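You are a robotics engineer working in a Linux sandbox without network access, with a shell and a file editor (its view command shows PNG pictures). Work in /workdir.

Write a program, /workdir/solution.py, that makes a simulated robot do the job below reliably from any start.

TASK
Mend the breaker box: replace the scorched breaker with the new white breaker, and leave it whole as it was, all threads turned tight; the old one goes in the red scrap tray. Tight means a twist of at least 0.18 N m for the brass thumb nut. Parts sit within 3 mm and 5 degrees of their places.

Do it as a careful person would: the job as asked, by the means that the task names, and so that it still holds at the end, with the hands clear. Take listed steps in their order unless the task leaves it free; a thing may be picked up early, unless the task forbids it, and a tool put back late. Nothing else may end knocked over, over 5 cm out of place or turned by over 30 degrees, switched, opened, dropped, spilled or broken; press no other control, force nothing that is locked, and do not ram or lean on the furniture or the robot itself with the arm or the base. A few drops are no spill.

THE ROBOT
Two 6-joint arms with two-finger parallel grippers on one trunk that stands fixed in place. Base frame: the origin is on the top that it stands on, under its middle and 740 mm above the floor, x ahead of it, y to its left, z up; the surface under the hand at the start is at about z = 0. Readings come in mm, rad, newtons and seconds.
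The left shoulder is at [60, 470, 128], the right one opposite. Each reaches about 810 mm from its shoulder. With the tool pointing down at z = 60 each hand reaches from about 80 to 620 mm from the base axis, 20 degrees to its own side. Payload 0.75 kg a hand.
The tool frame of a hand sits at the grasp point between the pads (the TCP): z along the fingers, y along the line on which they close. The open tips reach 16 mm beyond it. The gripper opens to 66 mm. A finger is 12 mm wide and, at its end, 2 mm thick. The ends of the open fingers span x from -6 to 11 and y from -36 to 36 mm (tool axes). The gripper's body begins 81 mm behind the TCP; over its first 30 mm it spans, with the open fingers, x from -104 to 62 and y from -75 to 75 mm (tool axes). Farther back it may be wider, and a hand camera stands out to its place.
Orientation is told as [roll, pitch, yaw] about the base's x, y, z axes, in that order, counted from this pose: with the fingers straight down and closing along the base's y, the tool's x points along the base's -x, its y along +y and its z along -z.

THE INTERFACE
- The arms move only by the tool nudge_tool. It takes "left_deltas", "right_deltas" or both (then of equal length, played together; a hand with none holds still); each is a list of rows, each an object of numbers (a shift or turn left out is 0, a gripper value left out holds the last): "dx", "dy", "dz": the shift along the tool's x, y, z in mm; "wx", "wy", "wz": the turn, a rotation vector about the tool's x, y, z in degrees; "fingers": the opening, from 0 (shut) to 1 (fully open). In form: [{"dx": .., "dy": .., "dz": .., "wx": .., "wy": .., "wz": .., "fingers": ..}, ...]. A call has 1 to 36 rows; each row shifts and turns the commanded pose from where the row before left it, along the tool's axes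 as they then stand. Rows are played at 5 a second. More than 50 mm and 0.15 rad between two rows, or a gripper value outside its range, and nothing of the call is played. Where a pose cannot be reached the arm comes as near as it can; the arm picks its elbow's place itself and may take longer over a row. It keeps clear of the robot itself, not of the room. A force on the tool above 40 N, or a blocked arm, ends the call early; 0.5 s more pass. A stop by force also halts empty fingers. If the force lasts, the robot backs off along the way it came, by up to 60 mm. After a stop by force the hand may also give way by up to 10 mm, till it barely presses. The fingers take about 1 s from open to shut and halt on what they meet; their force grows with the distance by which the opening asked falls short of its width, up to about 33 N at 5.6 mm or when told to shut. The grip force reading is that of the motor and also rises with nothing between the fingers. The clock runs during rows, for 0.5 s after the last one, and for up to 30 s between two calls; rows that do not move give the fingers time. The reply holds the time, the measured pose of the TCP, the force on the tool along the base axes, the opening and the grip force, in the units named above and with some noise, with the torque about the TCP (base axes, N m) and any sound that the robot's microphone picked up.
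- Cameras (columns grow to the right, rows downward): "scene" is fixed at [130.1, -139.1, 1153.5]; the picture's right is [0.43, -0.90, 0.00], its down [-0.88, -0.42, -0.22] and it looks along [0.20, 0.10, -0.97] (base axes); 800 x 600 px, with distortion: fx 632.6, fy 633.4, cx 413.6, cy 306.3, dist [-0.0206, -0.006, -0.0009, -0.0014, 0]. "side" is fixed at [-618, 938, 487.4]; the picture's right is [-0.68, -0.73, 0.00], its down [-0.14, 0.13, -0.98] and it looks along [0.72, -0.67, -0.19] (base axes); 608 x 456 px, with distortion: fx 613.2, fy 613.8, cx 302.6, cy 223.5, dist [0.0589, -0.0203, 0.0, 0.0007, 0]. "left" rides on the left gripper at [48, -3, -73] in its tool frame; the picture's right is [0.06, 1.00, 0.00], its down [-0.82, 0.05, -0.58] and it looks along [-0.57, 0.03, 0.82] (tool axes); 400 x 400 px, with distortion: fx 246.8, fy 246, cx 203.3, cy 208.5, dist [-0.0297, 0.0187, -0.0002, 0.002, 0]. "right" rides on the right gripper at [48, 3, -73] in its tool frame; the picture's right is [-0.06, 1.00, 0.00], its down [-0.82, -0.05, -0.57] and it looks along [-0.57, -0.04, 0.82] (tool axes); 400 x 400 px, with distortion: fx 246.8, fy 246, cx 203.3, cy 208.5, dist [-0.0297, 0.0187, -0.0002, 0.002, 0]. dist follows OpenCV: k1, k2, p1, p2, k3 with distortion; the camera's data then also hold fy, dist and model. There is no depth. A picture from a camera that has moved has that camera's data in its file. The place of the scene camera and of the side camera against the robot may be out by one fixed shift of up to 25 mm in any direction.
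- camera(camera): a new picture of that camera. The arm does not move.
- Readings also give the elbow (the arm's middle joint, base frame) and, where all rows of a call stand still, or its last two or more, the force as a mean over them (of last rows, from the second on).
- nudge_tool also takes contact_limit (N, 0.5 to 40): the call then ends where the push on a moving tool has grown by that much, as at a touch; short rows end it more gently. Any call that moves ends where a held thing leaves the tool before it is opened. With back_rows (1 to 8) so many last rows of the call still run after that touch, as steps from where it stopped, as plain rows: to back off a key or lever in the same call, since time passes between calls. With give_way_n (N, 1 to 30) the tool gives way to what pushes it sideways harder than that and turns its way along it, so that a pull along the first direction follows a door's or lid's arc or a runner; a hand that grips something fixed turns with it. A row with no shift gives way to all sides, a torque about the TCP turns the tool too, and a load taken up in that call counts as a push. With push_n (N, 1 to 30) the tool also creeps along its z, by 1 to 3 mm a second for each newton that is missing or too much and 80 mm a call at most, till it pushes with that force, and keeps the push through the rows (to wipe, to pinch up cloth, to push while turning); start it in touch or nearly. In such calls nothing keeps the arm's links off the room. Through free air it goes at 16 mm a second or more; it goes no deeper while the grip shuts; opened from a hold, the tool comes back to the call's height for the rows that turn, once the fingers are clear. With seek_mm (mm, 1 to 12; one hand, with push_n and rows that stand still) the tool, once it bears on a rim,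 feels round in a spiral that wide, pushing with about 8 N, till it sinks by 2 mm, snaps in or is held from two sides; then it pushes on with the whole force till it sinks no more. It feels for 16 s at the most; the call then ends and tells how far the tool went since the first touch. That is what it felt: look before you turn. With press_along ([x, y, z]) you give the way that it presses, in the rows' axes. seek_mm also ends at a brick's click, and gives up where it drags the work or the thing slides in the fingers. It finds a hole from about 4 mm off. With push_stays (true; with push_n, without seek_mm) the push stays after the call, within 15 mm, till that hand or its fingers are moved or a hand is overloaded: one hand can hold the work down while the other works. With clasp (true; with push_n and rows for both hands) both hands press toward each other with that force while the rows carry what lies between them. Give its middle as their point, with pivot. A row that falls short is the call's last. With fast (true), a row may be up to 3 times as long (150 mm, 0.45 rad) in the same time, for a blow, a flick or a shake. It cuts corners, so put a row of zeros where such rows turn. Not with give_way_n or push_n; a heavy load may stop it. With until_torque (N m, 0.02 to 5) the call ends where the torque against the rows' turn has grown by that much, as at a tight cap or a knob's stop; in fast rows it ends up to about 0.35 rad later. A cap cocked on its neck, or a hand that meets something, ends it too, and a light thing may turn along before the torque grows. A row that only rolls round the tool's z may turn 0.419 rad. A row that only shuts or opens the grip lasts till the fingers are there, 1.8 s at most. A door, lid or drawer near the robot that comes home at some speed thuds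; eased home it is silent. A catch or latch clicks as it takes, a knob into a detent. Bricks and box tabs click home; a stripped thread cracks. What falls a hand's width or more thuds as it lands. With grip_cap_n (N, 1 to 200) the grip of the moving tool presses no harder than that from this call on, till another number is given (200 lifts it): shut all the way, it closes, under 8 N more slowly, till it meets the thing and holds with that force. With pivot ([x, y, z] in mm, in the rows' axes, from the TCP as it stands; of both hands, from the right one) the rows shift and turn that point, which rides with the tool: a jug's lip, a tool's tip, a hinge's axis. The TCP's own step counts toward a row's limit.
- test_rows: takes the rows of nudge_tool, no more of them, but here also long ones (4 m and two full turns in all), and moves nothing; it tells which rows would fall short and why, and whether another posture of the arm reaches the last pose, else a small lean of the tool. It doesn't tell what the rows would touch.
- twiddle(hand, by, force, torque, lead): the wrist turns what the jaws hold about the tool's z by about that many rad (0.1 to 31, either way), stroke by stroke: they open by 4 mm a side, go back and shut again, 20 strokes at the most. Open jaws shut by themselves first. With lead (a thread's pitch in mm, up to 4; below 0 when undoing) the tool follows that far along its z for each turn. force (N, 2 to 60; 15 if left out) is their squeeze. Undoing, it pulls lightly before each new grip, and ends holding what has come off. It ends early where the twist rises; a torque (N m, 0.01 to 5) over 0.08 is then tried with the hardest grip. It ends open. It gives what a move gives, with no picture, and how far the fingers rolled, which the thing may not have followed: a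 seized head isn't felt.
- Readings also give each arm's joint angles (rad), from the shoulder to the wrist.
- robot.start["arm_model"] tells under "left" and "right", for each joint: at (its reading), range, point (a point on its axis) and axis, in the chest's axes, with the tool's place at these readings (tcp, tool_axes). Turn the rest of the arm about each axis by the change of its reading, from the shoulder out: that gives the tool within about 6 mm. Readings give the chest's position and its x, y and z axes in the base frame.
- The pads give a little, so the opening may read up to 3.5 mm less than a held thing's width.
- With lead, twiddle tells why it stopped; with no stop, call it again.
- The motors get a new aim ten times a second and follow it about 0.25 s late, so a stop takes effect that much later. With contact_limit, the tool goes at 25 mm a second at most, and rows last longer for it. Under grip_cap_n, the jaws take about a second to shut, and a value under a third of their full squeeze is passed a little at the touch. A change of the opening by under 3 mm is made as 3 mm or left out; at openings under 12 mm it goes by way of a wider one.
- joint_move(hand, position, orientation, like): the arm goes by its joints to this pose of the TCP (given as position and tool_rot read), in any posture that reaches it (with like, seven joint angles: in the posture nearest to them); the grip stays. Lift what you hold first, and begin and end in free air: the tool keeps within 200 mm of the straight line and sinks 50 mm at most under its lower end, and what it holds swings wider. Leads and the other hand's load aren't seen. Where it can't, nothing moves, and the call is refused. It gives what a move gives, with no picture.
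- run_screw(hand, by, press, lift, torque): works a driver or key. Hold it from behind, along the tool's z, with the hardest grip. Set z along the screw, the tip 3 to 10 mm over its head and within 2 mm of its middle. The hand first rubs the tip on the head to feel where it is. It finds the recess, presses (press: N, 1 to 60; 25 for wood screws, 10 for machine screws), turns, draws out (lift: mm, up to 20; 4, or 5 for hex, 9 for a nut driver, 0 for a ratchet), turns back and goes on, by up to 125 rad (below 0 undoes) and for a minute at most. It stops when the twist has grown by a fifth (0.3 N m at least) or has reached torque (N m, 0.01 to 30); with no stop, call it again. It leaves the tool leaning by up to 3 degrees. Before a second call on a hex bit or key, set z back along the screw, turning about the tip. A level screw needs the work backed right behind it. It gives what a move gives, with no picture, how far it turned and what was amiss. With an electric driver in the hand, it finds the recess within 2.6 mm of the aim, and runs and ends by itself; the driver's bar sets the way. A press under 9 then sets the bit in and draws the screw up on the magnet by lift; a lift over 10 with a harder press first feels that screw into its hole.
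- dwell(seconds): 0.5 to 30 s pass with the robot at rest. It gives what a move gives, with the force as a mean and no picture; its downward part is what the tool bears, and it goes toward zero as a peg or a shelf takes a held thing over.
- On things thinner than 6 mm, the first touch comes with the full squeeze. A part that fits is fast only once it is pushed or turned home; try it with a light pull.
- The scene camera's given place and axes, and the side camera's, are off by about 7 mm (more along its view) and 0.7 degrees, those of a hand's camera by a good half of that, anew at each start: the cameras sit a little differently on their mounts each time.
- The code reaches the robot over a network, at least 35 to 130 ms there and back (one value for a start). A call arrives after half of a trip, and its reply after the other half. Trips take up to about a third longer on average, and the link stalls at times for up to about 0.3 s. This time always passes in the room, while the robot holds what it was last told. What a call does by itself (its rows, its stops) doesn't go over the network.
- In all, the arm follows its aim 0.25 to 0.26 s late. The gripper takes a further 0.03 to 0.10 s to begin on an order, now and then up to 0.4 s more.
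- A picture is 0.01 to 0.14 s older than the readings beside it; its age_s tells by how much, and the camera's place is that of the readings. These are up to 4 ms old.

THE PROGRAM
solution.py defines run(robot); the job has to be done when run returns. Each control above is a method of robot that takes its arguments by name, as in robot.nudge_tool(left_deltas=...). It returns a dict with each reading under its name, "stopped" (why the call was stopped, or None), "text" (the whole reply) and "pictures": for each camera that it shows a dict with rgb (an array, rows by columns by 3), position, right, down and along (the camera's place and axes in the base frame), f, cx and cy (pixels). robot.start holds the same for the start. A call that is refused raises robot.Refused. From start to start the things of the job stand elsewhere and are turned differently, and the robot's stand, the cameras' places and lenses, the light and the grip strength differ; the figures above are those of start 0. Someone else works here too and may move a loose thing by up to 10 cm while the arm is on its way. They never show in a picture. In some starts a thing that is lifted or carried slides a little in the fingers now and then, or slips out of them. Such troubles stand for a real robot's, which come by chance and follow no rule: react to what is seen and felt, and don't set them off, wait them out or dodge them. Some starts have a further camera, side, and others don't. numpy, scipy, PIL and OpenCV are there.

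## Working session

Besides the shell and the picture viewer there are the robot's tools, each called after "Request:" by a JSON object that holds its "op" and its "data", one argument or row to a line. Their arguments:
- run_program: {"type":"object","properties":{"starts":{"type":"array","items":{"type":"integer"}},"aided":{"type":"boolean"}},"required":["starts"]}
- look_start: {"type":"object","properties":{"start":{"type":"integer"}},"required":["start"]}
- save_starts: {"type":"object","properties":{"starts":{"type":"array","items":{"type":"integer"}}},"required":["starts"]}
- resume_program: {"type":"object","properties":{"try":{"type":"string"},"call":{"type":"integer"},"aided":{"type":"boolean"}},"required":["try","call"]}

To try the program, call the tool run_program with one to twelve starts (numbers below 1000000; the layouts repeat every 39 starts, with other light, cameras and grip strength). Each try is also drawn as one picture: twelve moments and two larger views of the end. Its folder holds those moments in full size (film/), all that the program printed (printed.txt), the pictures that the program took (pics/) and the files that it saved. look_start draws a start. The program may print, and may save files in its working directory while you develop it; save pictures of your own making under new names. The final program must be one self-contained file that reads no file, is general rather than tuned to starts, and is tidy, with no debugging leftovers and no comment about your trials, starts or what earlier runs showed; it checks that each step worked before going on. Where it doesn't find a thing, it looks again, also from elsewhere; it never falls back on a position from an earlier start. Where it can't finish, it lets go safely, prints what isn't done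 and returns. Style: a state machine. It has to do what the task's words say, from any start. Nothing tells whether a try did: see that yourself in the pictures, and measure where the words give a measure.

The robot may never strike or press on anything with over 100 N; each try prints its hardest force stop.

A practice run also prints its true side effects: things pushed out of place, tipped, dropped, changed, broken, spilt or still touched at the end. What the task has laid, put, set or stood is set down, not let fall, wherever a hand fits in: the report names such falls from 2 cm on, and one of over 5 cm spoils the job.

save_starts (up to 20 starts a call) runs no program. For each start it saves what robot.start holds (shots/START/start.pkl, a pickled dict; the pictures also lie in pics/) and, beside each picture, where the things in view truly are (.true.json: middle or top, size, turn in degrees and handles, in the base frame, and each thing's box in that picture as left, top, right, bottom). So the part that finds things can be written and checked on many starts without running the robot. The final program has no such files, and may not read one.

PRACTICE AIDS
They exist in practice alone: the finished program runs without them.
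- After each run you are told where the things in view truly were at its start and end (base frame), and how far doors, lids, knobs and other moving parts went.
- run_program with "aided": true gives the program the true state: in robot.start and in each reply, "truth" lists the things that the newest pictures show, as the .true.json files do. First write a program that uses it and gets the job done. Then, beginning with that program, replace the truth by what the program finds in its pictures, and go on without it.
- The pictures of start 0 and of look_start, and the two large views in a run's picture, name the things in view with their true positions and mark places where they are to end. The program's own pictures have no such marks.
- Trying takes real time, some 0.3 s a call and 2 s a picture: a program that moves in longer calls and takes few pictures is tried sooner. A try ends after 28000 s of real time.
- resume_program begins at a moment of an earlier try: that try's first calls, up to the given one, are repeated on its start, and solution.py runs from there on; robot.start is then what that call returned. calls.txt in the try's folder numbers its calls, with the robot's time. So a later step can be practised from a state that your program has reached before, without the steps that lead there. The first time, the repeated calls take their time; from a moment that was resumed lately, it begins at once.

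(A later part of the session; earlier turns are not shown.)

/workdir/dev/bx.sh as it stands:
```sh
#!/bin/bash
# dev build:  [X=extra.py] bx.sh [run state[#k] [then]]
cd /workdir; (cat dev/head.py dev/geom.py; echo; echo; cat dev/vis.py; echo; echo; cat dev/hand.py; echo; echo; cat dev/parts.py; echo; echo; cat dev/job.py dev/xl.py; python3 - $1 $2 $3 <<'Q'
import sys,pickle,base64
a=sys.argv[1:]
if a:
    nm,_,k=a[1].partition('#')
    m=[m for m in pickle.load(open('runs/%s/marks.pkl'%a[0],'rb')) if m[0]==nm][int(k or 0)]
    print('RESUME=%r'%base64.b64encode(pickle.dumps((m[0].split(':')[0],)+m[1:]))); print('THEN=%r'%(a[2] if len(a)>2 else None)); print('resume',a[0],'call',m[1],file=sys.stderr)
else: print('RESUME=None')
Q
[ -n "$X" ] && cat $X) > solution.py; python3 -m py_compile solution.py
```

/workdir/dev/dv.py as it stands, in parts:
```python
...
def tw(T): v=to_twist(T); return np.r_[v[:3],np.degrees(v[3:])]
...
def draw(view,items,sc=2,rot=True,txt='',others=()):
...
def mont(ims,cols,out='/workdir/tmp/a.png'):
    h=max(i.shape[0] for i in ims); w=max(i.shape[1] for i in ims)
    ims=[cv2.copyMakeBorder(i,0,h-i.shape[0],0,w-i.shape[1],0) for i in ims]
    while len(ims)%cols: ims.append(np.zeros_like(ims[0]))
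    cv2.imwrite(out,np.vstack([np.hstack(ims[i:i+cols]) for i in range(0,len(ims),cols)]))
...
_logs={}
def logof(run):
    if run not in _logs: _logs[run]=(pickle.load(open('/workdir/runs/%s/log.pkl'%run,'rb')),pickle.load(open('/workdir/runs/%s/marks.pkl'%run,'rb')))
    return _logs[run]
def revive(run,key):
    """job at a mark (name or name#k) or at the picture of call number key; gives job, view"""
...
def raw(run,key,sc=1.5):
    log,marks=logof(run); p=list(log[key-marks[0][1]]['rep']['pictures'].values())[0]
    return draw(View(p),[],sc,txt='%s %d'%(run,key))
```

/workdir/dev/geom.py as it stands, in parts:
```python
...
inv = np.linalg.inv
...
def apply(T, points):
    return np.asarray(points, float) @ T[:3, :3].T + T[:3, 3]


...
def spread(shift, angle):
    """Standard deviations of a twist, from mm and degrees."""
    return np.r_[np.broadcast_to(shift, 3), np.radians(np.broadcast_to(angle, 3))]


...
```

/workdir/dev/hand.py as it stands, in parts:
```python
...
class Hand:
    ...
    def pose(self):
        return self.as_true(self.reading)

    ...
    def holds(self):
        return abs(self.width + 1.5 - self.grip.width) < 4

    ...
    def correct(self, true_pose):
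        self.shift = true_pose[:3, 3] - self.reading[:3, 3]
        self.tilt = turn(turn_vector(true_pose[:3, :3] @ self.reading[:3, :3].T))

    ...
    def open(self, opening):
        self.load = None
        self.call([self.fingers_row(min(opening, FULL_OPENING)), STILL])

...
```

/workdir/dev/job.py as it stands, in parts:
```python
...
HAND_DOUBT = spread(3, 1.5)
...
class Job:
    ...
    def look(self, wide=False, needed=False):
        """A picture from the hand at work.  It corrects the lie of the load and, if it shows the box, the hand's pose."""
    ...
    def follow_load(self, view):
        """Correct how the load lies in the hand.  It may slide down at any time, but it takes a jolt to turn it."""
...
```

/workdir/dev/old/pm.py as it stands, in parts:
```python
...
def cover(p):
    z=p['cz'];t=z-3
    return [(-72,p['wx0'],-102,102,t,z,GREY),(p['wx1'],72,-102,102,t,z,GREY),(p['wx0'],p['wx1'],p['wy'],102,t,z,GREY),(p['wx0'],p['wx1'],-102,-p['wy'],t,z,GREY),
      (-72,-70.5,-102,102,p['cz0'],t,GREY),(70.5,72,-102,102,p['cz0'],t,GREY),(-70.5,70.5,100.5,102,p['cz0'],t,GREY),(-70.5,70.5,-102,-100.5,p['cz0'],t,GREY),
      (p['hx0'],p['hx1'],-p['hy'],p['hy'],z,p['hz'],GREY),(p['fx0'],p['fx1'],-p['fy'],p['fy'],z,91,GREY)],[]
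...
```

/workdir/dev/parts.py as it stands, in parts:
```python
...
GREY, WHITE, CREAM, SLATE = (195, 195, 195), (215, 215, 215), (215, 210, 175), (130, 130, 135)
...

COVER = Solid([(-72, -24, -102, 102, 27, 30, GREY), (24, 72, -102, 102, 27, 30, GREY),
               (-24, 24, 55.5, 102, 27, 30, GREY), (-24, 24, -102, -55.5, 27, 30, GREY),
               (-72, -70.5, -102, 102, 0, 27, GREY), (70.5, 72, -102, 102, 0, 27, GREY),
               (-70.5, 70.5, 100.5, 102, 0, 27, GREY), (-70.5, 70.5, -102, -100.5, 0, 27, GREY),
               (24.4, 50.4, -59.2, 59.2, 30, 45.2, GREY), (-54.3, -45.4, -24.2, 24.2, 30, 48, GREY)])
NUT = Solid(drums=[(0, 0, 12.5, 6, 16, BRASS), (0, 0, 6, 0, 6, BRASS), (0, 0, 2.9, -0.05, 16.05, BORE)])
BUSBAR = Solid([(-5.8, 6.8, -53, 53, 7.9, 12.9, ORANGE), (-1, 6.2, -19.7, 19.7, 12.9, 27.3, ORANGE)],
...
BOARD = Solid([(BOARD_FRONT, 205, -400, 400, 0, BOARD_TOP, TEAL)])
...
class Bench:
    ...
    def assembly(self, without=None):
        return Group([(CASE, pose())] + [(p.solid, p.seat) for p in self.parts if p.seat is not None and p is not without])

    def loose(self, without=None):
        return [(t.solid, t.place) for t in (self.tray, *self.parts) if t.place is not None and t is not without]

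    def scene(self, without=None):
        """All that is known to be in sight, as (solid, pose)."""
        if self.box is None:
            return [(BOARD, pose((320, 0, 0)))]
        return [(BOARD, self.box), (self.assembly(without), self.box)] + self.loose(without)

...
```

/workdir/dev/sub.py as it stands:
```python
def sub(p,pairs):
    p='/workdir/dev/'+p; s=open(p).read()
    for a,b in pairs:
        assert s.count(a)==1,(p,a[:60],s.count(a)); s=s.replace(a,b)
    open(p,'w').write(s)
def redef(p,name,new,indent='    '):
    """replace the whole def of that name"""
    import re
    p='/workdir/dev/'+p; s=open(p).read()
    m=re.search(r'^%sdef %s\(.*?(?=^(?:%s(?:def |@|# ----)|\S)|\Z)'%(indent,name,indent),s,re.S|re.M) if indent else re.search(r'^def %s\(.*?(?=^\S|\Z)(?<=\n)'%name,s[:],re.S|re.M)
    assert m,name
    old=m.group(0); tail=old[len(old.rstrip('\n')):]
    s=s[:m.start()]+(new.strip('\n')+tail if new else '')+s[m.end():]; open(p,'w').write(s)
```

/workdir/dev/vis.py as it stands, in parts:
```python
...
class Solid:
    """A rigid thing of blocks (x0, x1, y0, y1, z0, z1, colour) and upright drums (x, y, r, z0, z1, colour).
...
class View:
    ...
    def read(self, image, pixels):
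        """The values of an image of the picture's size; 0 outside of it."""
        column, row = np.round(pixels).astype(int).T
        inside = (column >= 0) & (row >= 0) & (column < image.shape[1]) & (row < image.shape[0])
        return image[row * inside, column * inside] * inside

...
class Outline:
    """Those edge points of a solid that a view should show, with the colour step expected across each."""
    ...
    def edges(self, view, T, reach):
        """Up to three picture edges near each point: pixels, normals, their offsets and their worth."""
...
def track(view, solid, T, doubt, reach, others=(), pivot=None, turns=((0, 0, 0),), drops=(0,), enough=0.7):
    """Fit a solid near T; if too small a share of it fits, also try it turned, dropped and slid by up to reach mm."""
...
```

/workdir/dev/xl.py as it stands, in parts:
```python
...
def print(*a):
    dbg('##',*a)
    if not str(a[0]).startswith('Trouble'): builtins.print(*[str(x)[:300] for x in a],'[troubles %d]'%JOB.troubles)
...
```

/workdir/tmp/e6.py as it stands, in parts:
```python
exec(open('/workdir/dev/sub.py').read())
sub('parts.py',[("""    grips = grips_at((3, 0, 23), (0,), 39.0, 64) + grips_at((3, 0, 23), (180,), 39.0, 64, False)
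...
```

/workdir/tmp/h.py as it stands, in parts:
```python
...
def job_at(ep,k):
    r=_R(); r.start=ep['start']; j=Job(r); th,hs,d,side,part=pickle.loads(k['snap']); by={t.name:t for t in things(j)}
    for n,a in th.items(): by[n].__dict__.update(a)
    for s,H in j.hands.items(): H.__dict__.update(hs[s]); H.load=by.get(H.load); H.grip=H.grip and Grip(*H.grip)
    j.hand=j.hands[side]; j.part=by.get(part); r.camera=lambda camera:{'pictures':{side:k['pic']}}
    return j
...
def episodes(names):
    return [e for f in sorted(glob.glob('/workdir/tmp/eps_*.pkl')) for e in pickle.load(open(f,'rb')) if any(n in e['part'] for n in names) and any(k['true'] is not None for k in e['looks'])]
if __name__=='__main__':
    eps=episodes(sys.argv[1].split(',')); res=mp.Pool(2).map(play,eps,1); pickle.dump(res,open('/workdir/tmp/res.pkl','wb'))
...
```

View /workdir/tmp/a.png

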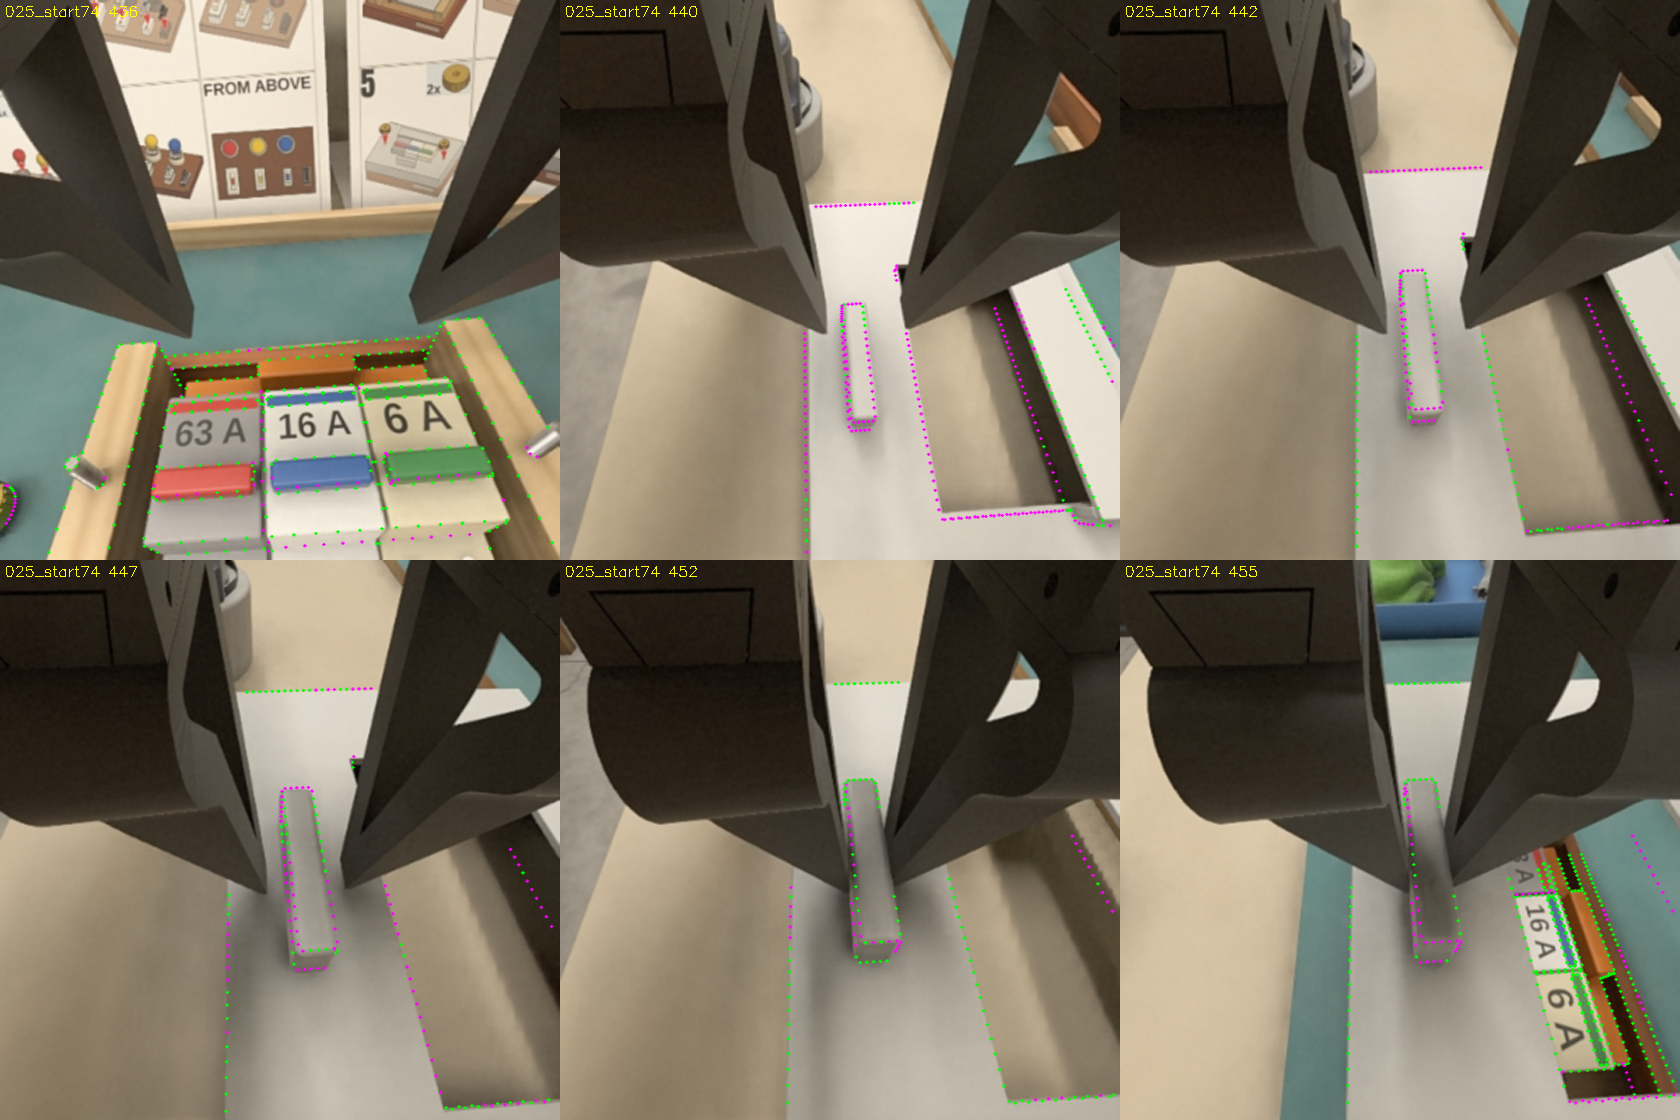

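```bash
cd /workdir; grep -l "eps_" tmp/*.py dev/*.py; ls -la tmp/eps_*; cat $(grep -l "eps_%s\|eps_'" tmp/*.py | head -1); df -h /workdir | tail -1; ls runs | sed 's/_.*//' | uniq -c | tail -8
```

```text
tmp/c3.py
tmp/h.py
-rw-r--r-- 1 agent agent 25781938 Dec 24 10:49 tmp/eps_021_start10.pkl
-rw-r--r-- 1 agent agent 24808170 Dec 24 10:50 tmp/eps_021_start11.pkl
-rw-r--r-- 1 agent agent 33562007 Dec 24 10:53 tmp/eps_021_start12.pkl
-rw-r--r-- 1 agent agent 14107348 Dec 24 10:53 tmp/eps_021_start13.pkl
-rw-r--r-- 1 agent agent 14107320 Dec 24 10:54 tmp/eps_021_start14.pkl
-rw-r--r-- 1 agent agent 28211936 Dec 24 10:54 tmp/eps_021_start15.pkl
-rw-r--r-- 1 agent agent 14107353 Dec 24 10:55 tmp/eps_021_start16.pkl
-rw-r--r-- 1 agent agent 28191778 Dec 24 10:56 tmp/eps_021_start33.pkl
-rw-r--r-- 1 agent agent 24806750 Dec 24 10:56 tmp/eps_021_start35.pkl
-rw-r--r-- 1 agent agent 22376685 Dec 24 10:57 tmp/eps_021_start38.pkl
-rw-r--r-- 1 agent agent 14107371 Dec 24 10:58 tmp/eps_021_start8.pkl
-rw-r--r-- 1 agent agent 14593662 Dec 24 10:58 tmp/eps_021_start9.pkl
-rw-r--r-- 1 agent agent 26297848 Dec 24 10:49 tmp/eps_022_start11.pkl
-rw-r--r-- 1 agent agent 25809459 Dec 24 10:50 tmp/eps_022_start12.pkl
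-rw-r--r-- 1 agent agent 18507832 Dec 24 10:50 tmp/eps_022_start17.pkl
-rw-r--r-- 1 agent agent 23375152 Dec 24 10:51 tmp/eps_022_start18.pkl
-rw-r--r-- 1 agent agent 23375186 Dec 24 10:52 tmp/eps_022_start19.pkl
-rw-r--r-- 1 agent agent 29217174 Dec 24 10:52 tmp/eps_022_start2.pkl
-rw-r--r-- 1 agent agent 39928154 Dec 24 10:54 tmp/eps_022_start20.pkl
-rw-r--r-- 1 agent agent 23376102 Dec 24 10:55 tmp/eps_022_start21.pkl
-rw-r--r-- 1 agent agent 32627335 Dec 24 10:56 tmp/eps_022_start22.pkl
-rw-r--r-- 1 agent agent 23375259 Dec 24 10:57 tmp/eps_022_start23.pkl
-rw-r--r-- 1 agent agent 23375186 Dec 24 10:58 tmp/eps_022_start38.pkl
-rw-r--r-- 1 agent agent 25321546 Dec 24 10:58 tmp/eps_022_start9.pkl
# dataset of held episodes
exec(open('/workdir/dev/dv.py').read())
TRUE={'cover':'grey breaker cover','busbar':'orange busbar','scorched breaker':'scorched breaker','new breaker':'new white breaker','left thumb nut':'brass thumb nut','right thumb nut':'brass thumb nut'}
for run in sys.argv[1:]:
    log,marks=logof(run); eps=[]
    lifts=[m for m in marks if m[0].startswith('lift')]
    for m in lifts:
        th,hs,d,side,part=pickle.loads(m[2]); h=hs[side]
        nxt=[k for k in marks if k[1]>m[1] and k[0].startswith(('take','search','screw','unscrew','end','fasten'))][0][1]
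        ep=dict(run=run,start={k:v for k,v in {**marks[0][3],**log[0]['rep']}.items() if k not in('pictures','truth')},part=part,side=side,grasp0=h['grasp'],grip=h['grip'],looks=[]); ins=False
        for i in range(m[1],min(nxt+1,len(log))):
            l=log[i]
            if 'snap' not in l: continue
            hh=pickle.loads(l['snap'])[1][side]
            if hh['load']!=part or l['kw']['camera']!=side: continue
            st=[k for k in marks if k[1]<i][-1][0]
            ep['looks'].append(dict(i=i,state=st.split(':')[0]))
        if not ep['looks']: continue
        for k in ep['looks']:
            i=k['i']; j,v=revive(run,i); H=j.hand; H.upright=H.grasp[:3,2] if H.upright is None else H.upright; k['pic']=log[i]['rep']['pictures'][side]; k['snap']=log[i]['snap']; k['misses']=H.load.misses; k['pose0']=H.pose.copy(); c0=H.shift.copy()
            try: j.look(wide=True)
            except Trouble: pass
            k['pose']=H.pose.copy(); k['grasp']=H.grasp.copy(); k['true']=None
            tr=log[i]['rep'].get('truth',[]); c=[x for x in tr if x['name']=='wooden breaker case']; t=[x for x in tr if x['name']==TRUE[part]]
            if c and t and k['state'] in('insert','press_home') and (H.shift!=c0).any():
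                t=min(t,key=lambda x:np.linalg.norm(np.array(x['centre'])-H.pose[:3,3])); c=c[0]
                k['true']=apply(inv(H.pose)@j.bench.box@inv(flat(*c['centre'][:2],0,c['yaw']+90)),t['centre']); k['tilt']=t['tilt']; k['yaw']=t['yaw']-c['yaw']
        eps.append(ep)
    pickle.dump(eps,open('/workdir/tmp/eps_%s.pkl'%run,'wb')); _logs.clear(); print(run,len(eps),flush=True)
/dev/vda        252G   12G   70G  15% /
      3 018
      6 019
      1 020
     12 021
     12 022
     12 023
     12 024
     12 025
```

```bash
cd /workdir; mkdir -p tmp/oldeps; mv tmp/eps_021* tmp/oldeps/; sed -i 's/H.upright=H.grasp\[:3,2\] if H.upright is None else H.upright; //' tmp/c3.py; sed -i "s/ep\['looks'\].append(dict(i=i,state=st.split(':')\[0\]))/ep['looks'].append(dict(i=i,state=st.split(':')[0]))/; s/    lifts=\[m for m in marks if m\[0\].startswith('lift')\]/    lifts=[m for m in marks if m[0].startswith('lift'+os.environ.get('P',''))]/" tmp/c3.py; export OMP_NUM_THREADS=1 OPENBLAS_NUM_THREADS=1; (P=:cover python3 tmp/c3.py $(cd runs; ls -d 024_*) > tmp/o1.txt 2>&1 &  P=:cover python3 tmp/c3.py $(cd runs; ls -d 025_*) > tmp/o2.txt 2>&1; wait); tail -3 tmp/o1.txt tmp/o2.txt
```

```text
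tail: option used in invalid context -- 3
```

```bash
cd /workdir; cat tmp/o1.txt tmp/o2.txt | tr '\n' ' '; OLD=1 python3 tmp/h.py cover v | cut -c1-230;  python3 tmp/h.py cover v | cut -c1-230
```

```text
024_start0 2 024_start17 2 024_start20 1 024_start25 2 024_start26 2 024_start29 2 024_start32 3 024_start36 3 024_start37 2 024_start4 3 024_start6 2 024_start9 2 025_start20 2 025_start40 2 025_start42 2 025_start44 2 025_start46 2 025_start47 2 025_start49 2 025_start52 2 025_start53 2 025_start54 2 025_start72 2 025_start74 3 cover 265 mean [ 0.3  0.3 -0.3 -0.2] sd [1.8 0.6 1.4 0.8] >2: [47  1 25] >3.5: [18  0 11  0] cpu/look 0.12
022 12 cover 467(5 -0 3|0)
022 17 cover 490(0 1 4|1)
022 20 cover 736*(1 1 -4|-1)
022 22 cover 565(0 0 -3|2) 591*(3 0 -2|-1)
022 9 cover 443(-3 2 4|1) 447(-7 2 7|-2) 452(-6 1 5|-1) 472*(-9 0 -0|3) 474*(-8 1 -0|-1) 477*(-6 0 -0|-3) 482*(-6 1 2|-2)
024 4 cover 470(-3 0 -0|2)
025 74 cover 457(0 0 -5|0) 459(4 -1 -6|2) 462(3 -1 -6|-2) 470(3 -1 -3|1) 491*(3 -1 -1|0) 493*(3 0 -1|-1) 496*(3 0 -1|-1)
cover 265 mean [ 0.2  0.4 -0.1  0.4] sd [1.4 0.6 1.6 2.1] >2: [38  1 34] >3.5: [ 8  0 16 17] cpu/look 0.92
022 12 cover 467(5 -0 3|0)
022 20 cover 652*(-1 -1 -0|-5) 654*(-2 -1 1|6) 658*(-2 0 1|6) 666*(-2 0 0|8) 671*(-2 0 0|7) 698*(-3 0 3|4) 700*(-2 1 3|9)
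022 22 cover 565(-3 1 -1|0) 591*(-3 1 0|-5) 593*(-3 1 -0|1) 595*(-3 1 0|4) 598*(-4 1 0|3) 605*(-4 1 0|3)
022 9 cover 519*(2 1 4|1) 521*(2 1 4|2) 528*(2 0 4|1) 538*(1 -0 5|1) 555*(1 2 5|0) 557*(2 2 6|3) 560*(2 2 6|3)
024 4 cover 470(-3 0 -0|2)
025 74 cover 457(0 0 -5|0) 459(4 -1 -6|2) 462(3 -1 -6|-2) 470(3 -1 -3|1) 491*(3 -1 -1|0) 493*(3 0 -1|-1) 496*(3 0 -1|-1)
```

```bash
cd /workdir; cat > tmp/c1.py <<'E'
exec(open('/workdir/dev/dv.py').read())
run='025_start74'
ims=[]
for k in (457,459,470):
    j,v=revive(run,k); ims.append(draw(v,j.hand.carried,1.4,txt='before %d'%k,others=j.bench.scene()))
for k in (457,459,470):
    j,v=revive(run,k); j.follow_load(v); ims.append(draw(v,j.hand.carried,1.4,txt='after %d'%k,others=j.bench.scene()))
mont(ims,3)
E
python3 tmp/c1.py
```

```text
(no output)
```

View /workdir/tmp/a.png

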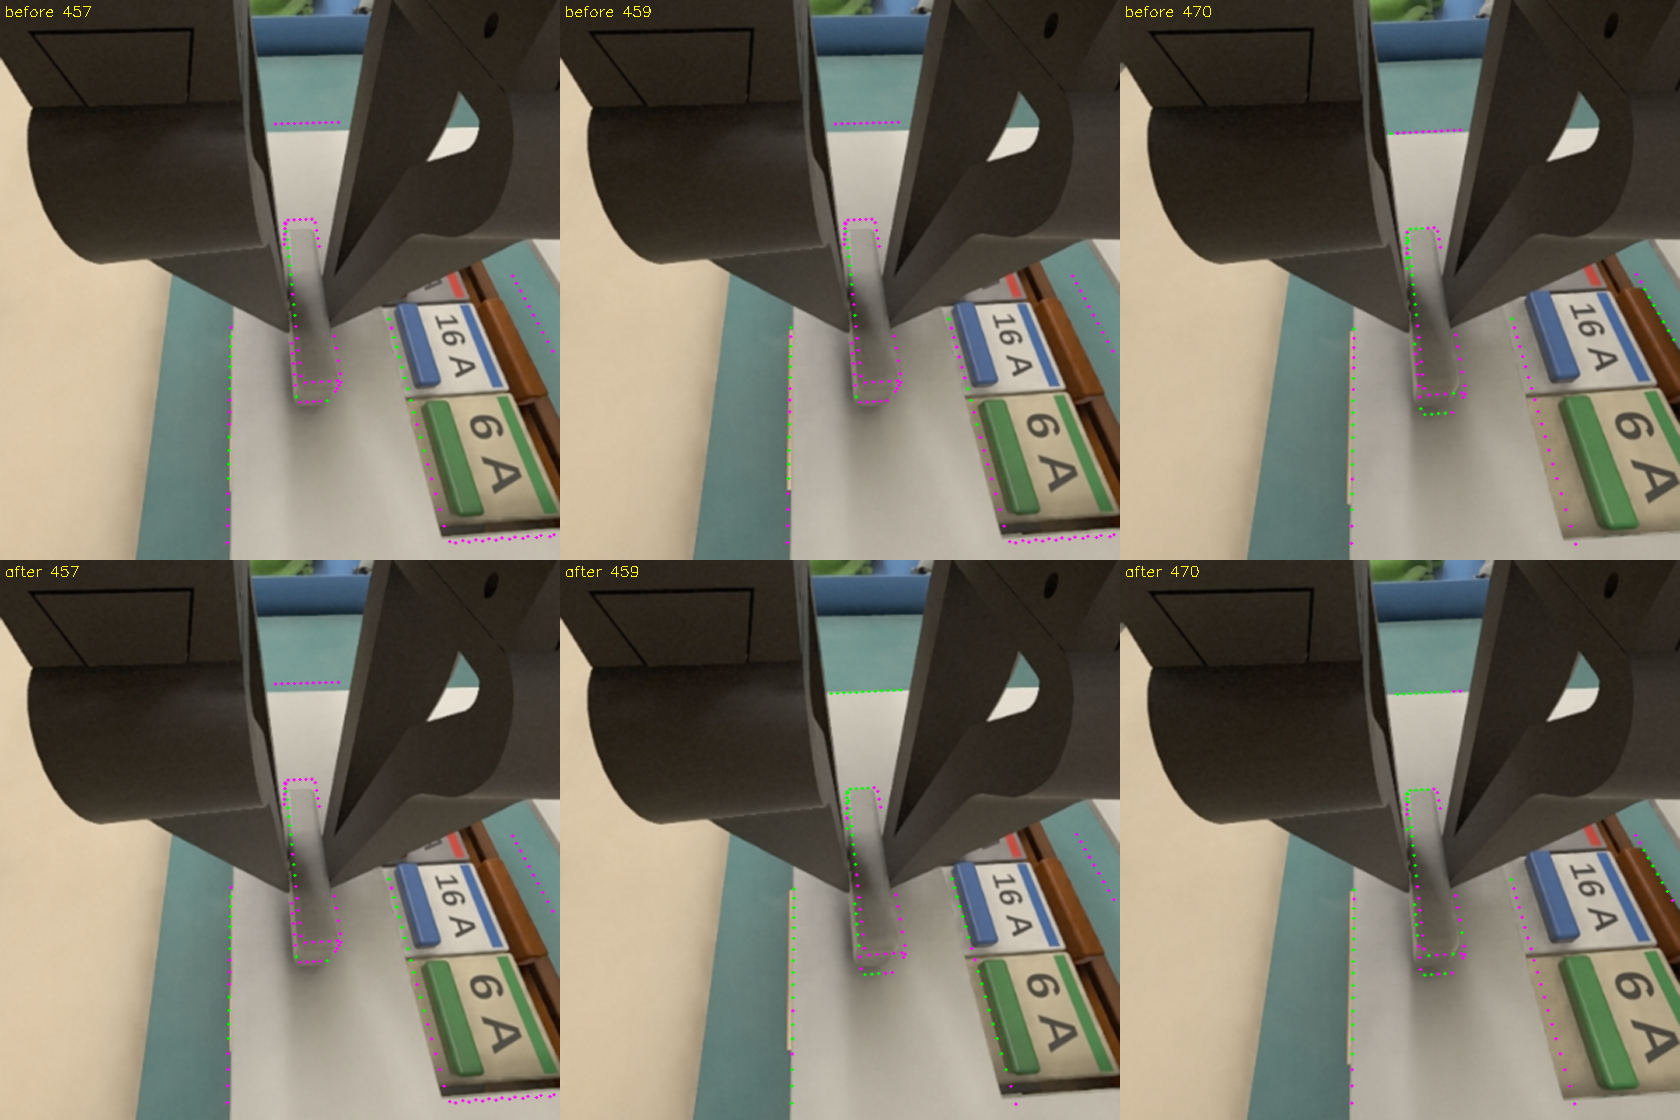

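```bash
cd /workdir; cat > tmp/c4.py <<'E'
exec(open('/workdir/tmp/h.py').read().split("if __name__")[0])
eps=[e for f in sorted(glob.glob('/workdir/tmp/eps_*.pkl')) for e in pickle.load(open(f,'rb')) if 'cover' in e['part']]
stat=collections.defaultdict(list)
for ep in eps:
    for k in ep['looks']:
        if k['true'] is None: continue
        j=job_at(ep,k); H=j.hand
        if not H.holds(): continue
        H.grasp=k['grasp']; H.correct(k['pose'])
        if np.abs(apply(H.grasp,H.load.middle)-k['true']).max()>1.5: continue
        v=H.look(); T=H.pose@H.grasp; o=Outline(v,COVER,T,j.bench.scene())
        px,n,off,w=o.edges(v,T,3)
        ok=((np.abs(off)<.9)&(w>.1)).any(1); b=np.where(w>.1,np.abs(off),9).argmin(1); d=off[np.arange(len(b)),b]; has=(w>.1).any(1)
        for p,t,g,dd,h in zip(o.points,o.tangents,ok,d,has):
            a=int(np.abs(t).argmax()); key=tuple(('%s'%('xyz'[i]) if i==a else round(p[i],1)) for i in range(3))
            stat[key].append((g,dd if h else np.nan,p[a]))
for key,v in sorted(stat.items(),key=lambda kv:-len(kv[1])):
    v=np.array(v,float)
    if len(v)>15: print(key,len(v),'ok %.2f has %.2f off %.2f sd %.2f range %.0f %.0f'%(v[:,0].mean(),np.isfinite(v[:,1]).mean(),np.nanmedian(v[:,1]),np.nanstd(v[:,1]),v[:,2].min(),v[:,2].max()))
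E
python3 tmp/c4.py 2>&1 | sed 's/np.float64//g'; cat > tmp/c1.py <<'E'
exec(open('/workdir/dev/dv.py').read())
run='025_start74'
log,marks=logof(run)
ks=[i for i,l in enumerate(log) if l['name']=='camera' and (i<40 or 200<i<235)]
print(ks)
mont([raw(run,k,1.4) for k in ks if k>200][:6],3)
E
python3 tmp/c1.py
```

```text
((-24.0), 'y', (30.0)) 3319 ok 0.83 has 0.88 off -0.05 sd 0.48 range -52 4
((-72.0), 'y', (30.0)) 3169 ok 0.97 has 1.00 off 0.06 sd 0.37 range -56 2
((24.0), 'y', (27.0)) 2329 ok 0.15 has 0.22 off 0.03 sd 1.25 range -44 20
('x', (102.0), (30.0)) 2266 ok 1.00 has 1.00 off -0.03 sd 0.23 range -70 -20
((-54.3), 'y', (48.0)) 1949 ok 0.39 has 0.94 off -0.24 sd 1.28 range -23 23
((-45.4), 'y', (48.0)) 1628 ok 0.67 has 0.95 off -0.07 sd 0.88 range -23 23
('x', (-24.2), (30.0)) 940 ok 0.11 has 0.33 off -1.57 sd 1.50 range -53 -46
('x', (-24.2), (48.0)) 940 ok 0.05 has 0.11 off -0.58 sd 1.38 range -53 -46
('x', (24.2), (48.0)) 940 ok 0.85 has 0.99 off -0.02 sd 0.64 range -53 -46
('x', (-55.5), (27.0)) 797 ok 0.52 has 0.81 off 0.27 sd 1.14 range -22 16
('x', (-55.5), (30.0)) 669 ok 0.30 has 0.71 off 1.21 sd 0.93 range -22 14
((24.4), 'y', (45.2)) 492 ok 0.87 has 0.99 off -0.01 sd 0.64 range -18 12
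((-54.3), 'y', (30.0)) 483 ok 0.54 has 0.97 off -0.15 sd 1.10 range -23 23
((-54.3), (24.2), 'z') 409 ok 0.46 has 0.95 off -0.07 sd 1.00 range 31 47
((-45.4), (-24.2), 'z') 127 ok 0.13 has 0.91 off 1.13 sd 1.95 range 31 47
((-54.3), (-24.2), 'z') 75 ok 0.67 has 0.93 off 0.27 sd 0.74 range 31 47
[5, 8, 11, 15, 18, 21, 22, 23, 26, 30, 33, 36, 38, 202, 207, 209, 212, 218, 221, 223, 230]
```

View /workdir/tmp/a.png

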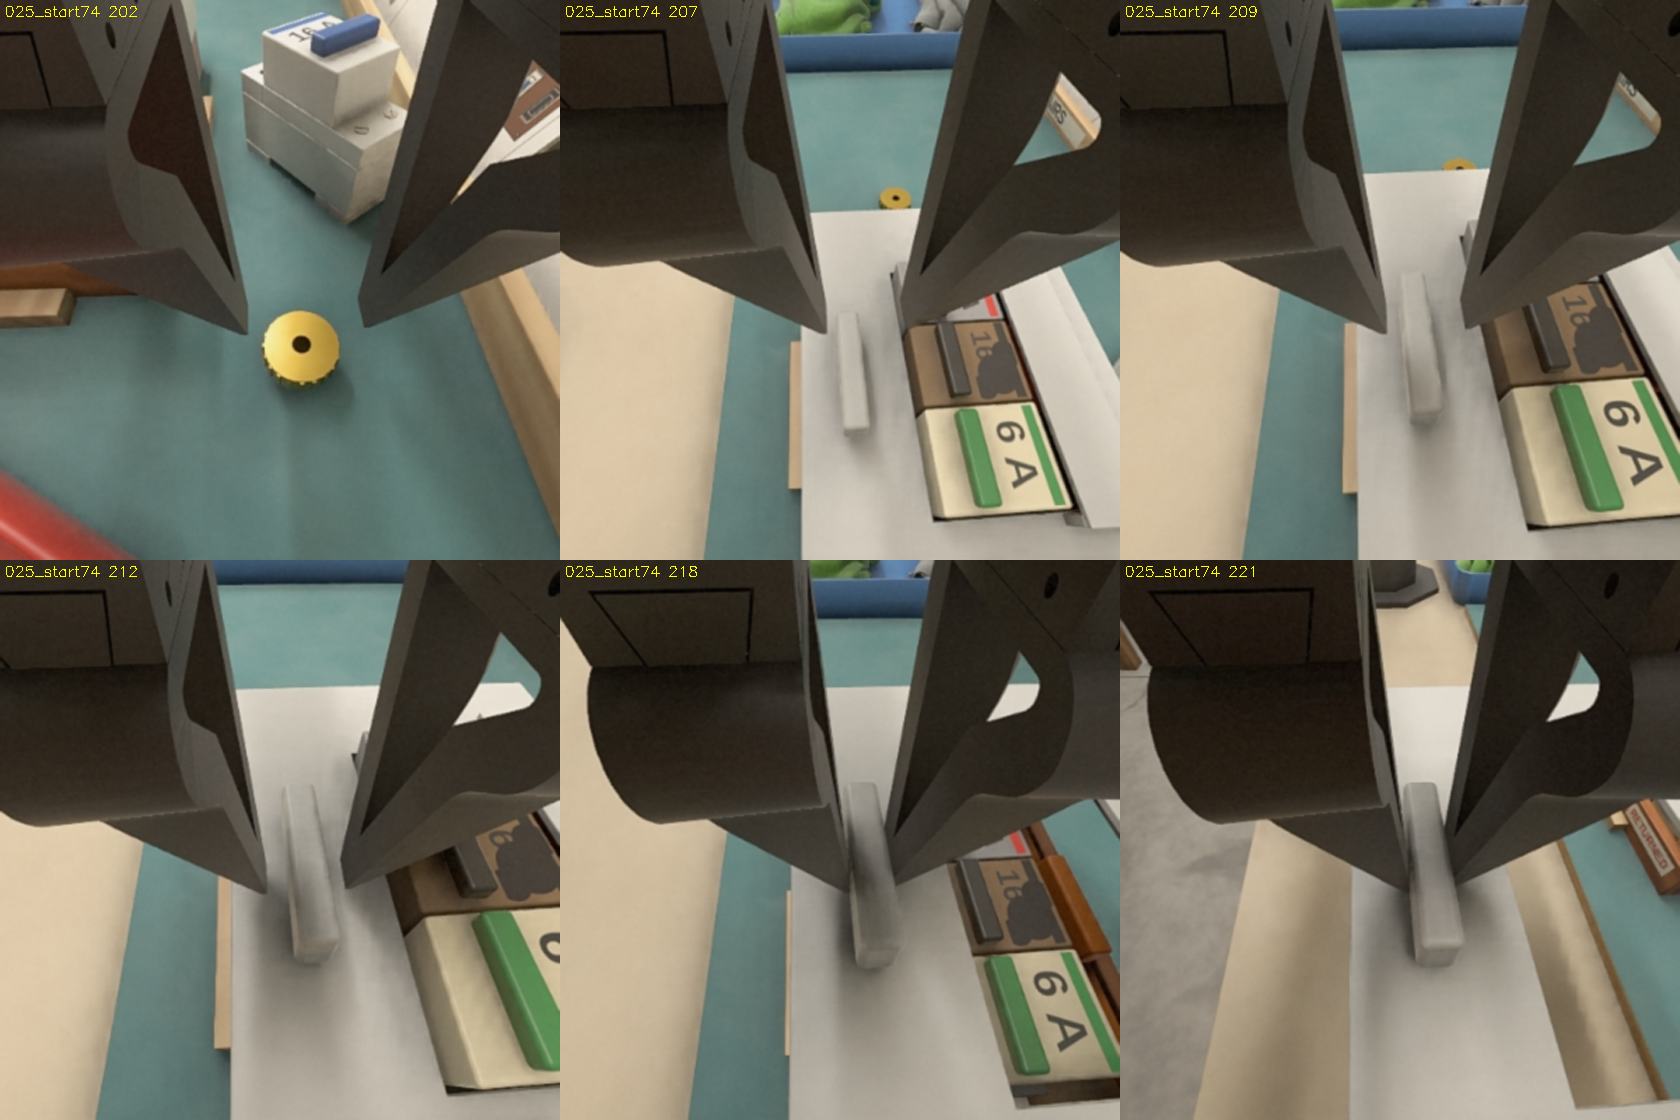

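```bash
cd /workdir; cat > tmp/v1.py <<'E'
_B=[(-72, -24, -102, 102, 27, 30, GREY), (50.4, 72, -102, 102, 27, 30, GREY),
               (-24, 50.4, 55.5, 102, 27, 30, GREY), (-24, 50.4, -102, -55.5, 27, 30, GREY),
               (-72, -70.5, -102, 102, 0, 27, GREY), (70.5, 72, -102, 102, 0, 27, GREY),
               (-70.5, 70.5, 100.5, 102, 0, 27, GREY), (-70.5, 70.5, -102, -100.5, 0, 27, GREY),
               (24.4, 50.4, -59.2, 59.2, 42.2, 45.2, GREY), (47.4, 50.4, -59.2, 59.2, 30, 42.2, GREY),
               (24.4, 47.4, 56.2, 59.2, 30, 42.2, GREY), (24.4, 47.4, -59.2, -56.2, 30, 42.2, GREY),
               (-54.3, -45.4, -24.2, 24.2, 30, 48, GREY)]
_m=os.environ.get('M','a')
_S={'a':None,
    'b':lambda x,y,z: not(-55<x<-45 and abs(y)<25) or z>47.9,
    'c':lambda x,y,z: not(-55<x<-45 and abs(y)<25) or z>47.9 and abs(y)>24,
    'd':lambda x,y,z: not(-55<x<-45 and abs(y)<25)}[_m]
COVER=Solid(_B,sharp=_S)
E
for m in a b c d; do echo == $m; M=$m VAR=tmp/v1.py python3 tmp/h.py cover v | cut -c1-200; done
```

```text
== a
cover 265 mean [-0.   0.4  0.1  0.5] sd [1.  0.6 1.3 2.1] >2: [16  0 21] >3.5: [ 1  0 10 20] cpu/look 0.80
022 12 cover 467(5 -0 3|0)
022 20 cover 652*(-1 -1 -1|-5) 654*(-2 -1 1|6) 658*(-2 0 1|6) 666*(-2 0 0|8) 671*(-2 0 0|7) 698*(-3 0 3|4) 700*(-2 1 3|9)
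022 22 cover 591*(-2 1 0|-4) 595*(-2 1 0|4) 598*(-3 1 0|3)
022 9 cover 519*(1 2 5|-0) 521*(1 1 4|2) 524*(1 2 3|1) 528*(1 1 5|1) 538*(0 0 6|2) 555*(-1 1 5|0) 557*(0 2 5|4)
024 4 cover 470(-3 0 -0|2)
== b
cover 265 mean [0.1 0.3 0.1 0.4] sd [1.  0.6 1.4 2.1] >2: [25  0 21] >3.5: [ 1  0 11 20] cpu/look 0.61
022 12 cover 467(5 -0 3|0)
022 20 cover 652*(-1 -1 -1|-5) 654*(-2 -1 1|6) 658*(-2 0 0|6) 666*(-2 0 0|8) 671*(-2 0 0|7) 698*(-3 0 3|4) 700*(-2 1 3|9)
022 22 cover 591*(-2 1 0|-4) 595*(-2 1 0|4) 598*(-3 0 0|3)
022 9 cover 519*(0 2 5|0) 521*(0 1 5|2) 524*(0 2 4|2) 528*(0 1 6|1) 538*(-0 0 7|2) 555*(-1 1 5|1) 557*(-1 2 6|4)
024 4 cover 470(-3 0 -0|2)
025 74 cover 533*(3 -0 -1|-1) 586*(3 1 -1|0)
== c
cover 265 mean [-0.1  0.3 -0.1  0.5] sd [1.  0.6 1.  2.2] >2: [15  0 17] >3.5: [ 1  0  1 21] cpu/look 0.36
022 12 cover 467(5 -0 3|0)
022 20 cover 652*(-1 -1 -1|-5) 654*(-2 -1 1|6) 658*(-2 0 0|6) 666*(-2 1 0|8) 671*(-2 0 0|7) 698*(-3 1 3|4) 700*(-2 1 3|9)
022 22 cover 591*(-1 1 0|-4) 595*(-1 1 0|4)
022 9 cover 538*(-1 -1 3|3) 557*(-2 1 2|5) 560*(-1 0 2|6) 565*(-1 0 2|5) 575*(-1 1 2|4)
024 4 cover 470(-3 0 -1|2)
== d
cover 265 mean [-0.2  0.4  0.   0.5] sd [1.1 0.6 1.8 2.2] >2: [22  4 22] >3.5: [ 1  0  5 24] cpu/look 0.37
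022 11 cover 499(-3 -1 -0|-0)
022 12 cover 467(4 -0 3|1)
022 20 cover 652*(-1 -1 -1|-5) 654*(-2 -1 1|6) 658*(-2 0 0|6) 666*(-3 1 0|8) 671*(-2 0 0|7) 698*(-3 1 3|4) 700*(-2 1 3|9)
022 22 cover 591*(-1 1 0|-4) 593*(-2 3 12|4) 595*(-2 3 13|5) 598*(-2 3 13|4) 605*(-2 3 13|4)
022 9 cover 538*(-2 -1 3|3) 555*(-3 0 2|1) 557*(-2 1 2|5) 560*(-2 0 2|6) 565*(-1 0 2|4) 575*(-1 1 2|4)
024 4 cover 470(-3 0 -1|2)
```

```bash
cd /workdir; cat > tmp/c5.py <<'E'
import os; os.environ['OMP_NUM_THREADS']='1'; os.environ['OPENBLAS_NUM_THREADS']='1'
exec(open('/workdir/dev/dv.py').read())
cv2.setNumThreads(1)
OLD=COVER; os.environ['M']='c'; exec(open('/workdir/tmp/v1.py').read()); NEWC=COVER; os.environ['M']='a'; exec(open('/workdir/tmp/v1.py').read()); NEWA=COVER
import multiprocessing as mp
def one(run):
    global COVER
    log,marks=logof(run); out=[]
    for n,m in enumerate(marks[:-1]):
        if m[0] not in('take:cover','unscrew:left','unscrew:right','screw_down:left','screw_down:right'): continue
        ks=[i for i in range(m[1]+1,marks[n+1][1]+1) if 'snap' in log[i]][:3]
        for q,i in enumerate(ks):
            row=[]
            for COVER in (OLD,NEWA,NEWC):
                j,v=revive(run,i); b=j.bench; H=j.hand
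                if b.cover.seat is not None:
                    f=track(v,b.assembly(),b.box,spread(10,4) if q==0 else HAND_DOUBT,45 if q==0 else 12,[(BOARD,b.box),*b.loose()],H.pose,[(0,0,y) for y in(-4,0,4)],enough=.66); P=b.box; kind='seat'
                elif b.cover.place is not None:
                    P=b.cover.place; f=track(v,COVER,P,spread((6,6,3),(4,4,6)),25,b.scene(b.cover),pose(apply(P,b.cover.middle)),[(0,0,y) for y in(-8,0,8)]); kind='lying'
                else: break
                row.append(np.r_[f.share,f.count,tw(inv(P)@f.pose)])
            if row: out.append(((m[0].split(':')[0],kind,q),np.array(row)))
    _logs.clear(); return out
res=sum(mp.Pool(2).map(one,sorted(os.path.basename(p) for p in glob.glob('/workdir/runs/025_*')),1),[])
np.set_printoptions(precision=2)
for key in sorted({r[0] for r in res}):
    A=np.array([r[1] for r in res if r[0]==key]); print(key,len(A),'share',A[:,:,0].mean(0),'min',A[:,:,0].min(0),'count',A[:,:,1].mean(0).round(),'min',A[:,:,1].min(0),'diff',np.abs(A[:,2,2:]-A[:,0,2:]).mean(0))
E
python3 tmp/c5.py
```

```text
('screw_down', 'seat', 0) 24 share [0.82 0.8  0.8 ] min [0.75 0.75 0.75] count [309. 309. 309.] min [285. 282. 282.] diff [0.08 0.05 0.06 0.02 0.05 0.02]
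('screw_down', 'seat', 1) 24 share [0.74 0.72 0.72] min [0.66 0.65 0.65] count [348. 323. 322.] min [231. 249. 249.] diff [0.04 0.03 0.03 0.01 0.02 0.01]
('screw_down', 'seat', 2) 24 share [0.78 0.76 0.75] min [0.7  0.71 0.71] count [360. 344. 343.] min [272. 239. 239.] diff [0.03 0.02 0.02 0.01 0.02 0.01]
('take', 'lying', 0) 16 share [0.71 0.74 0.78] min [0.26 0.25 0.22] count [191. 205. 178.] min [78. 78. 53.] diff [0.23 0.55 0.39 0.3  0.62 0.09]
('take', 'lying', 1) 13 share [0.73 0.83 0.94] min [0.65 0.75 0.9 ] count [139. 148. 125.] min [115. 121.  94.] diff [0.18 0.07 0.3  0.09 0.37 0.07]
('take', 'lying', 2) 13 share [0.73 0.78 0.88] min [0.66 0.72 0.76] count [104. 104.  75.] min [91. 89. 63.] diff [0.29 0.11 0.37 0.06 0.46 0.13]
('take', 'seat', 0) 12 share [0.82 0.8  0.8 ] min [0.66 0.75 0.74] count [215. 221. 206.] min [168. 185. 169.] diff [0.09 0.11 0.06 0.13 0.07 0.06]
('take', 'seat', 1) 12 share [0.73 0.72 0.76] min [0.66 0.64 0.69] count [150. 178. 186.] min [101. 103. 117.] diff [0.39 0.1  0.13 0.07 0.36 0.03]
('take', 'seat', 2) 12 share [0.64 0.65 0.7 ] min [0.55 0.55 0.62] count [163. 167. 148.] min [143. 146. 114.] diff [0.33 0.16 0.22 0.07 0.26 0.07]
('unscrew', 'seat', 0) 24 share [0.79 0.78 0.78] min [0.68 0.6  0.64] count [309. 299. 298.] min [258. 194. 215.] diff [0.24 0.06 0.09 0.03 0.16 0.02]
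('unscrew', 'seat', 1) 24 share [0.77 0.75 0.75] min [0.7  0.68 0.68] count [365. 340. 338.] min [259. 251. 251.] diff [0.02 0.01 0.02 0.01 0.01 0.01]
('unscrew', 'seat', 2) 24 share [0.74 0.73 0.72] min [0.7  0.67 0.67] count [338. 320. 319.] min [251. 233. 233.] diff [0.03 0.02 0.02 0.01 0.03 0.01]
```

```bash
cd /workdir; python3 - <<'E'
exec(open('dev/sub.py').read())
s=open('dev/parts.py').read()
a=s.index('COVER = Solid'); b=s.index('NUT = Solid')
s=s[:a]+'''COVER = Solid([(-72, -24, -102, 102, 27, 30, GREY), (50.4, 72, -102, 102, 27, 30, GREY),            # plate
               (-24, 50.4, 55.5, 102, 27, 30, GREY), (-24, 50.4, -102, -55.5, 27, 30, GREY),
               (-72, -70.5, -102, 102, 0, 27, GREY), (70.5, 72, -102, 102, 0, 27, GREY),            # skirt
               (-70.5, 70.5, 100.5, 102, 0, 27, GREY), (-70.5, 70.5, -102, -100.5, 0, 27, GREY),
               (24.4, 50.4, -59.2, 59.2, 43.2, 45.2, GREY), (48.4, 50.4, -59.2, 59.2, 30, 43.2, GREY),    # hood
               (24.4, 48.4, 57.2, 59.2, 30, 43.2, GREY), (24.4, 48.4, -59.2, -57.2, 30, 43.2, GREY),
               (-54.3, -45.4, -24.2, 24.2, 30, 48, GREY)],                                          # rounded handle
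              sharp=lambda x, y, z: abs(x + 50) > 5 or abs(y) > 25 or z > 47.9 and abs(y) > 24)
'''+s[b:]
open('dev/parts.py','w').write(s)
E
sed -i 's/^OLD=COVER.*/OLD=COVER; os.environ["M"]="c"; exec(open("\/workdir\/tmp\/v1.py").read()); NEWC=NEWA=COVER/; s/for COVER in (OLD,NEWA,NEWC)/for COVER in (OLD,NEWC)/; s/A\[:,2,2:\]/A[:,1,2:]/' tmp/c5.py; python3 tmp/c5.py; python3 tmp/h.py cover v | cut -c1-150 | head -1
```

```text
('screw_down', 'seat', 0) 24 share [0.81 0.8 ] min [0.75 0.75] count [309. 309.] min [289. 282.] diff [0.07 0.04 0.03 0.02 0.04 0.02]
('screw_down', 'seat', 1) 24 share [0.73 0.72] min [0.68 0.65] count [324. 322.] min [260. 249.] diff [0.04 0.03 0.03 0.01 0.03 0.02]
('screw_down', 'seat', 2) 24 share [0.77 0.75] min [0.69 0.71] count [348. 343.] min [245. 239.] diff [0.03 0.03 0.02 0.01 0.02 0.01]
('take', 'lying', 0) 16 share [0.8  0.78] min [0.22 0.22] count [182. 178.] min [53. 53.] diff [0.02 0.19 0.14 0.15 0.07 0.03]
('take', 'lying', 1) 13 share [0.94 0.94] min [0.9 0.9] count [126. 125.] min [90. 94.] diff [0.27 0.1  0.51 0.08 0.6  0.02]
('take', 'lying', 2) 13 share [0.91 0.88] min [0.78 0.76] count [76. 75.] min [64. 63.] diff [0.17 0.05 0.32 0.04 0.37 0.01]
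('take', 'seat', 0) 12 share [0.8 0.8] min [0.75 0.74] count [205. 206.] min [169. 169.] diff [0.03 0.04 0.04 0.03 0.02 0.02]
('take', 'seat', 1) 12 share [0.76 0.76] min [0.71 0.69] count [185. 186.] min [118. 117.] diff [0.37 0.07 0.09 0.06 0.3  0.03]
('take', 'seat', 2) 12 share [0.71 0.7 ] min [0.64 0.62] count [151. 148.] min [114. 114.] diff [0.12 0.03 0.1  0.   0.09 0.01]
('unscrew', 'seat', 0) 24 share [0.79 0.78] min [0.62 0.64] count [299. 298.] min [206. 215.] diff [0.08 0.03 0.04 0.02 0.05 0.01]
('unscrew', 'seat', 1) 24 share [0.77 0.75] min [0.69 0.68] count [344. 338.] min [257. 251.] diff [0.02 0.01 0.01 0.   0.02 0.01]
('unscrew', 'seat', 2) 24 share [0.74 0.72] min [0.7  0.67] count [327. 319.] min [236. 233.] diff [0.02 0.02 0.02 0.01 0.02 0.01]
cover 265 mean [-0.2  0.3 -0.   0.5] sd [1.  0.6 1.  2.2] >2: [23  0 16] >3.5: [ 1  0  1 21] cpu/look 0.43
```

```bash
cd /workdir; dev/bx.sh; for f in head geom vis hand parts job; do cp dev/$f.py dev/old/${f}_026.py; done; ls tmp/smoke*
```

```text
tmp/smoke.py
tmp/smoke2.py
tmp/smoke3.py
tmp/smoke4.py
tmp/smoke5.py
tmp/smoke6.py
```

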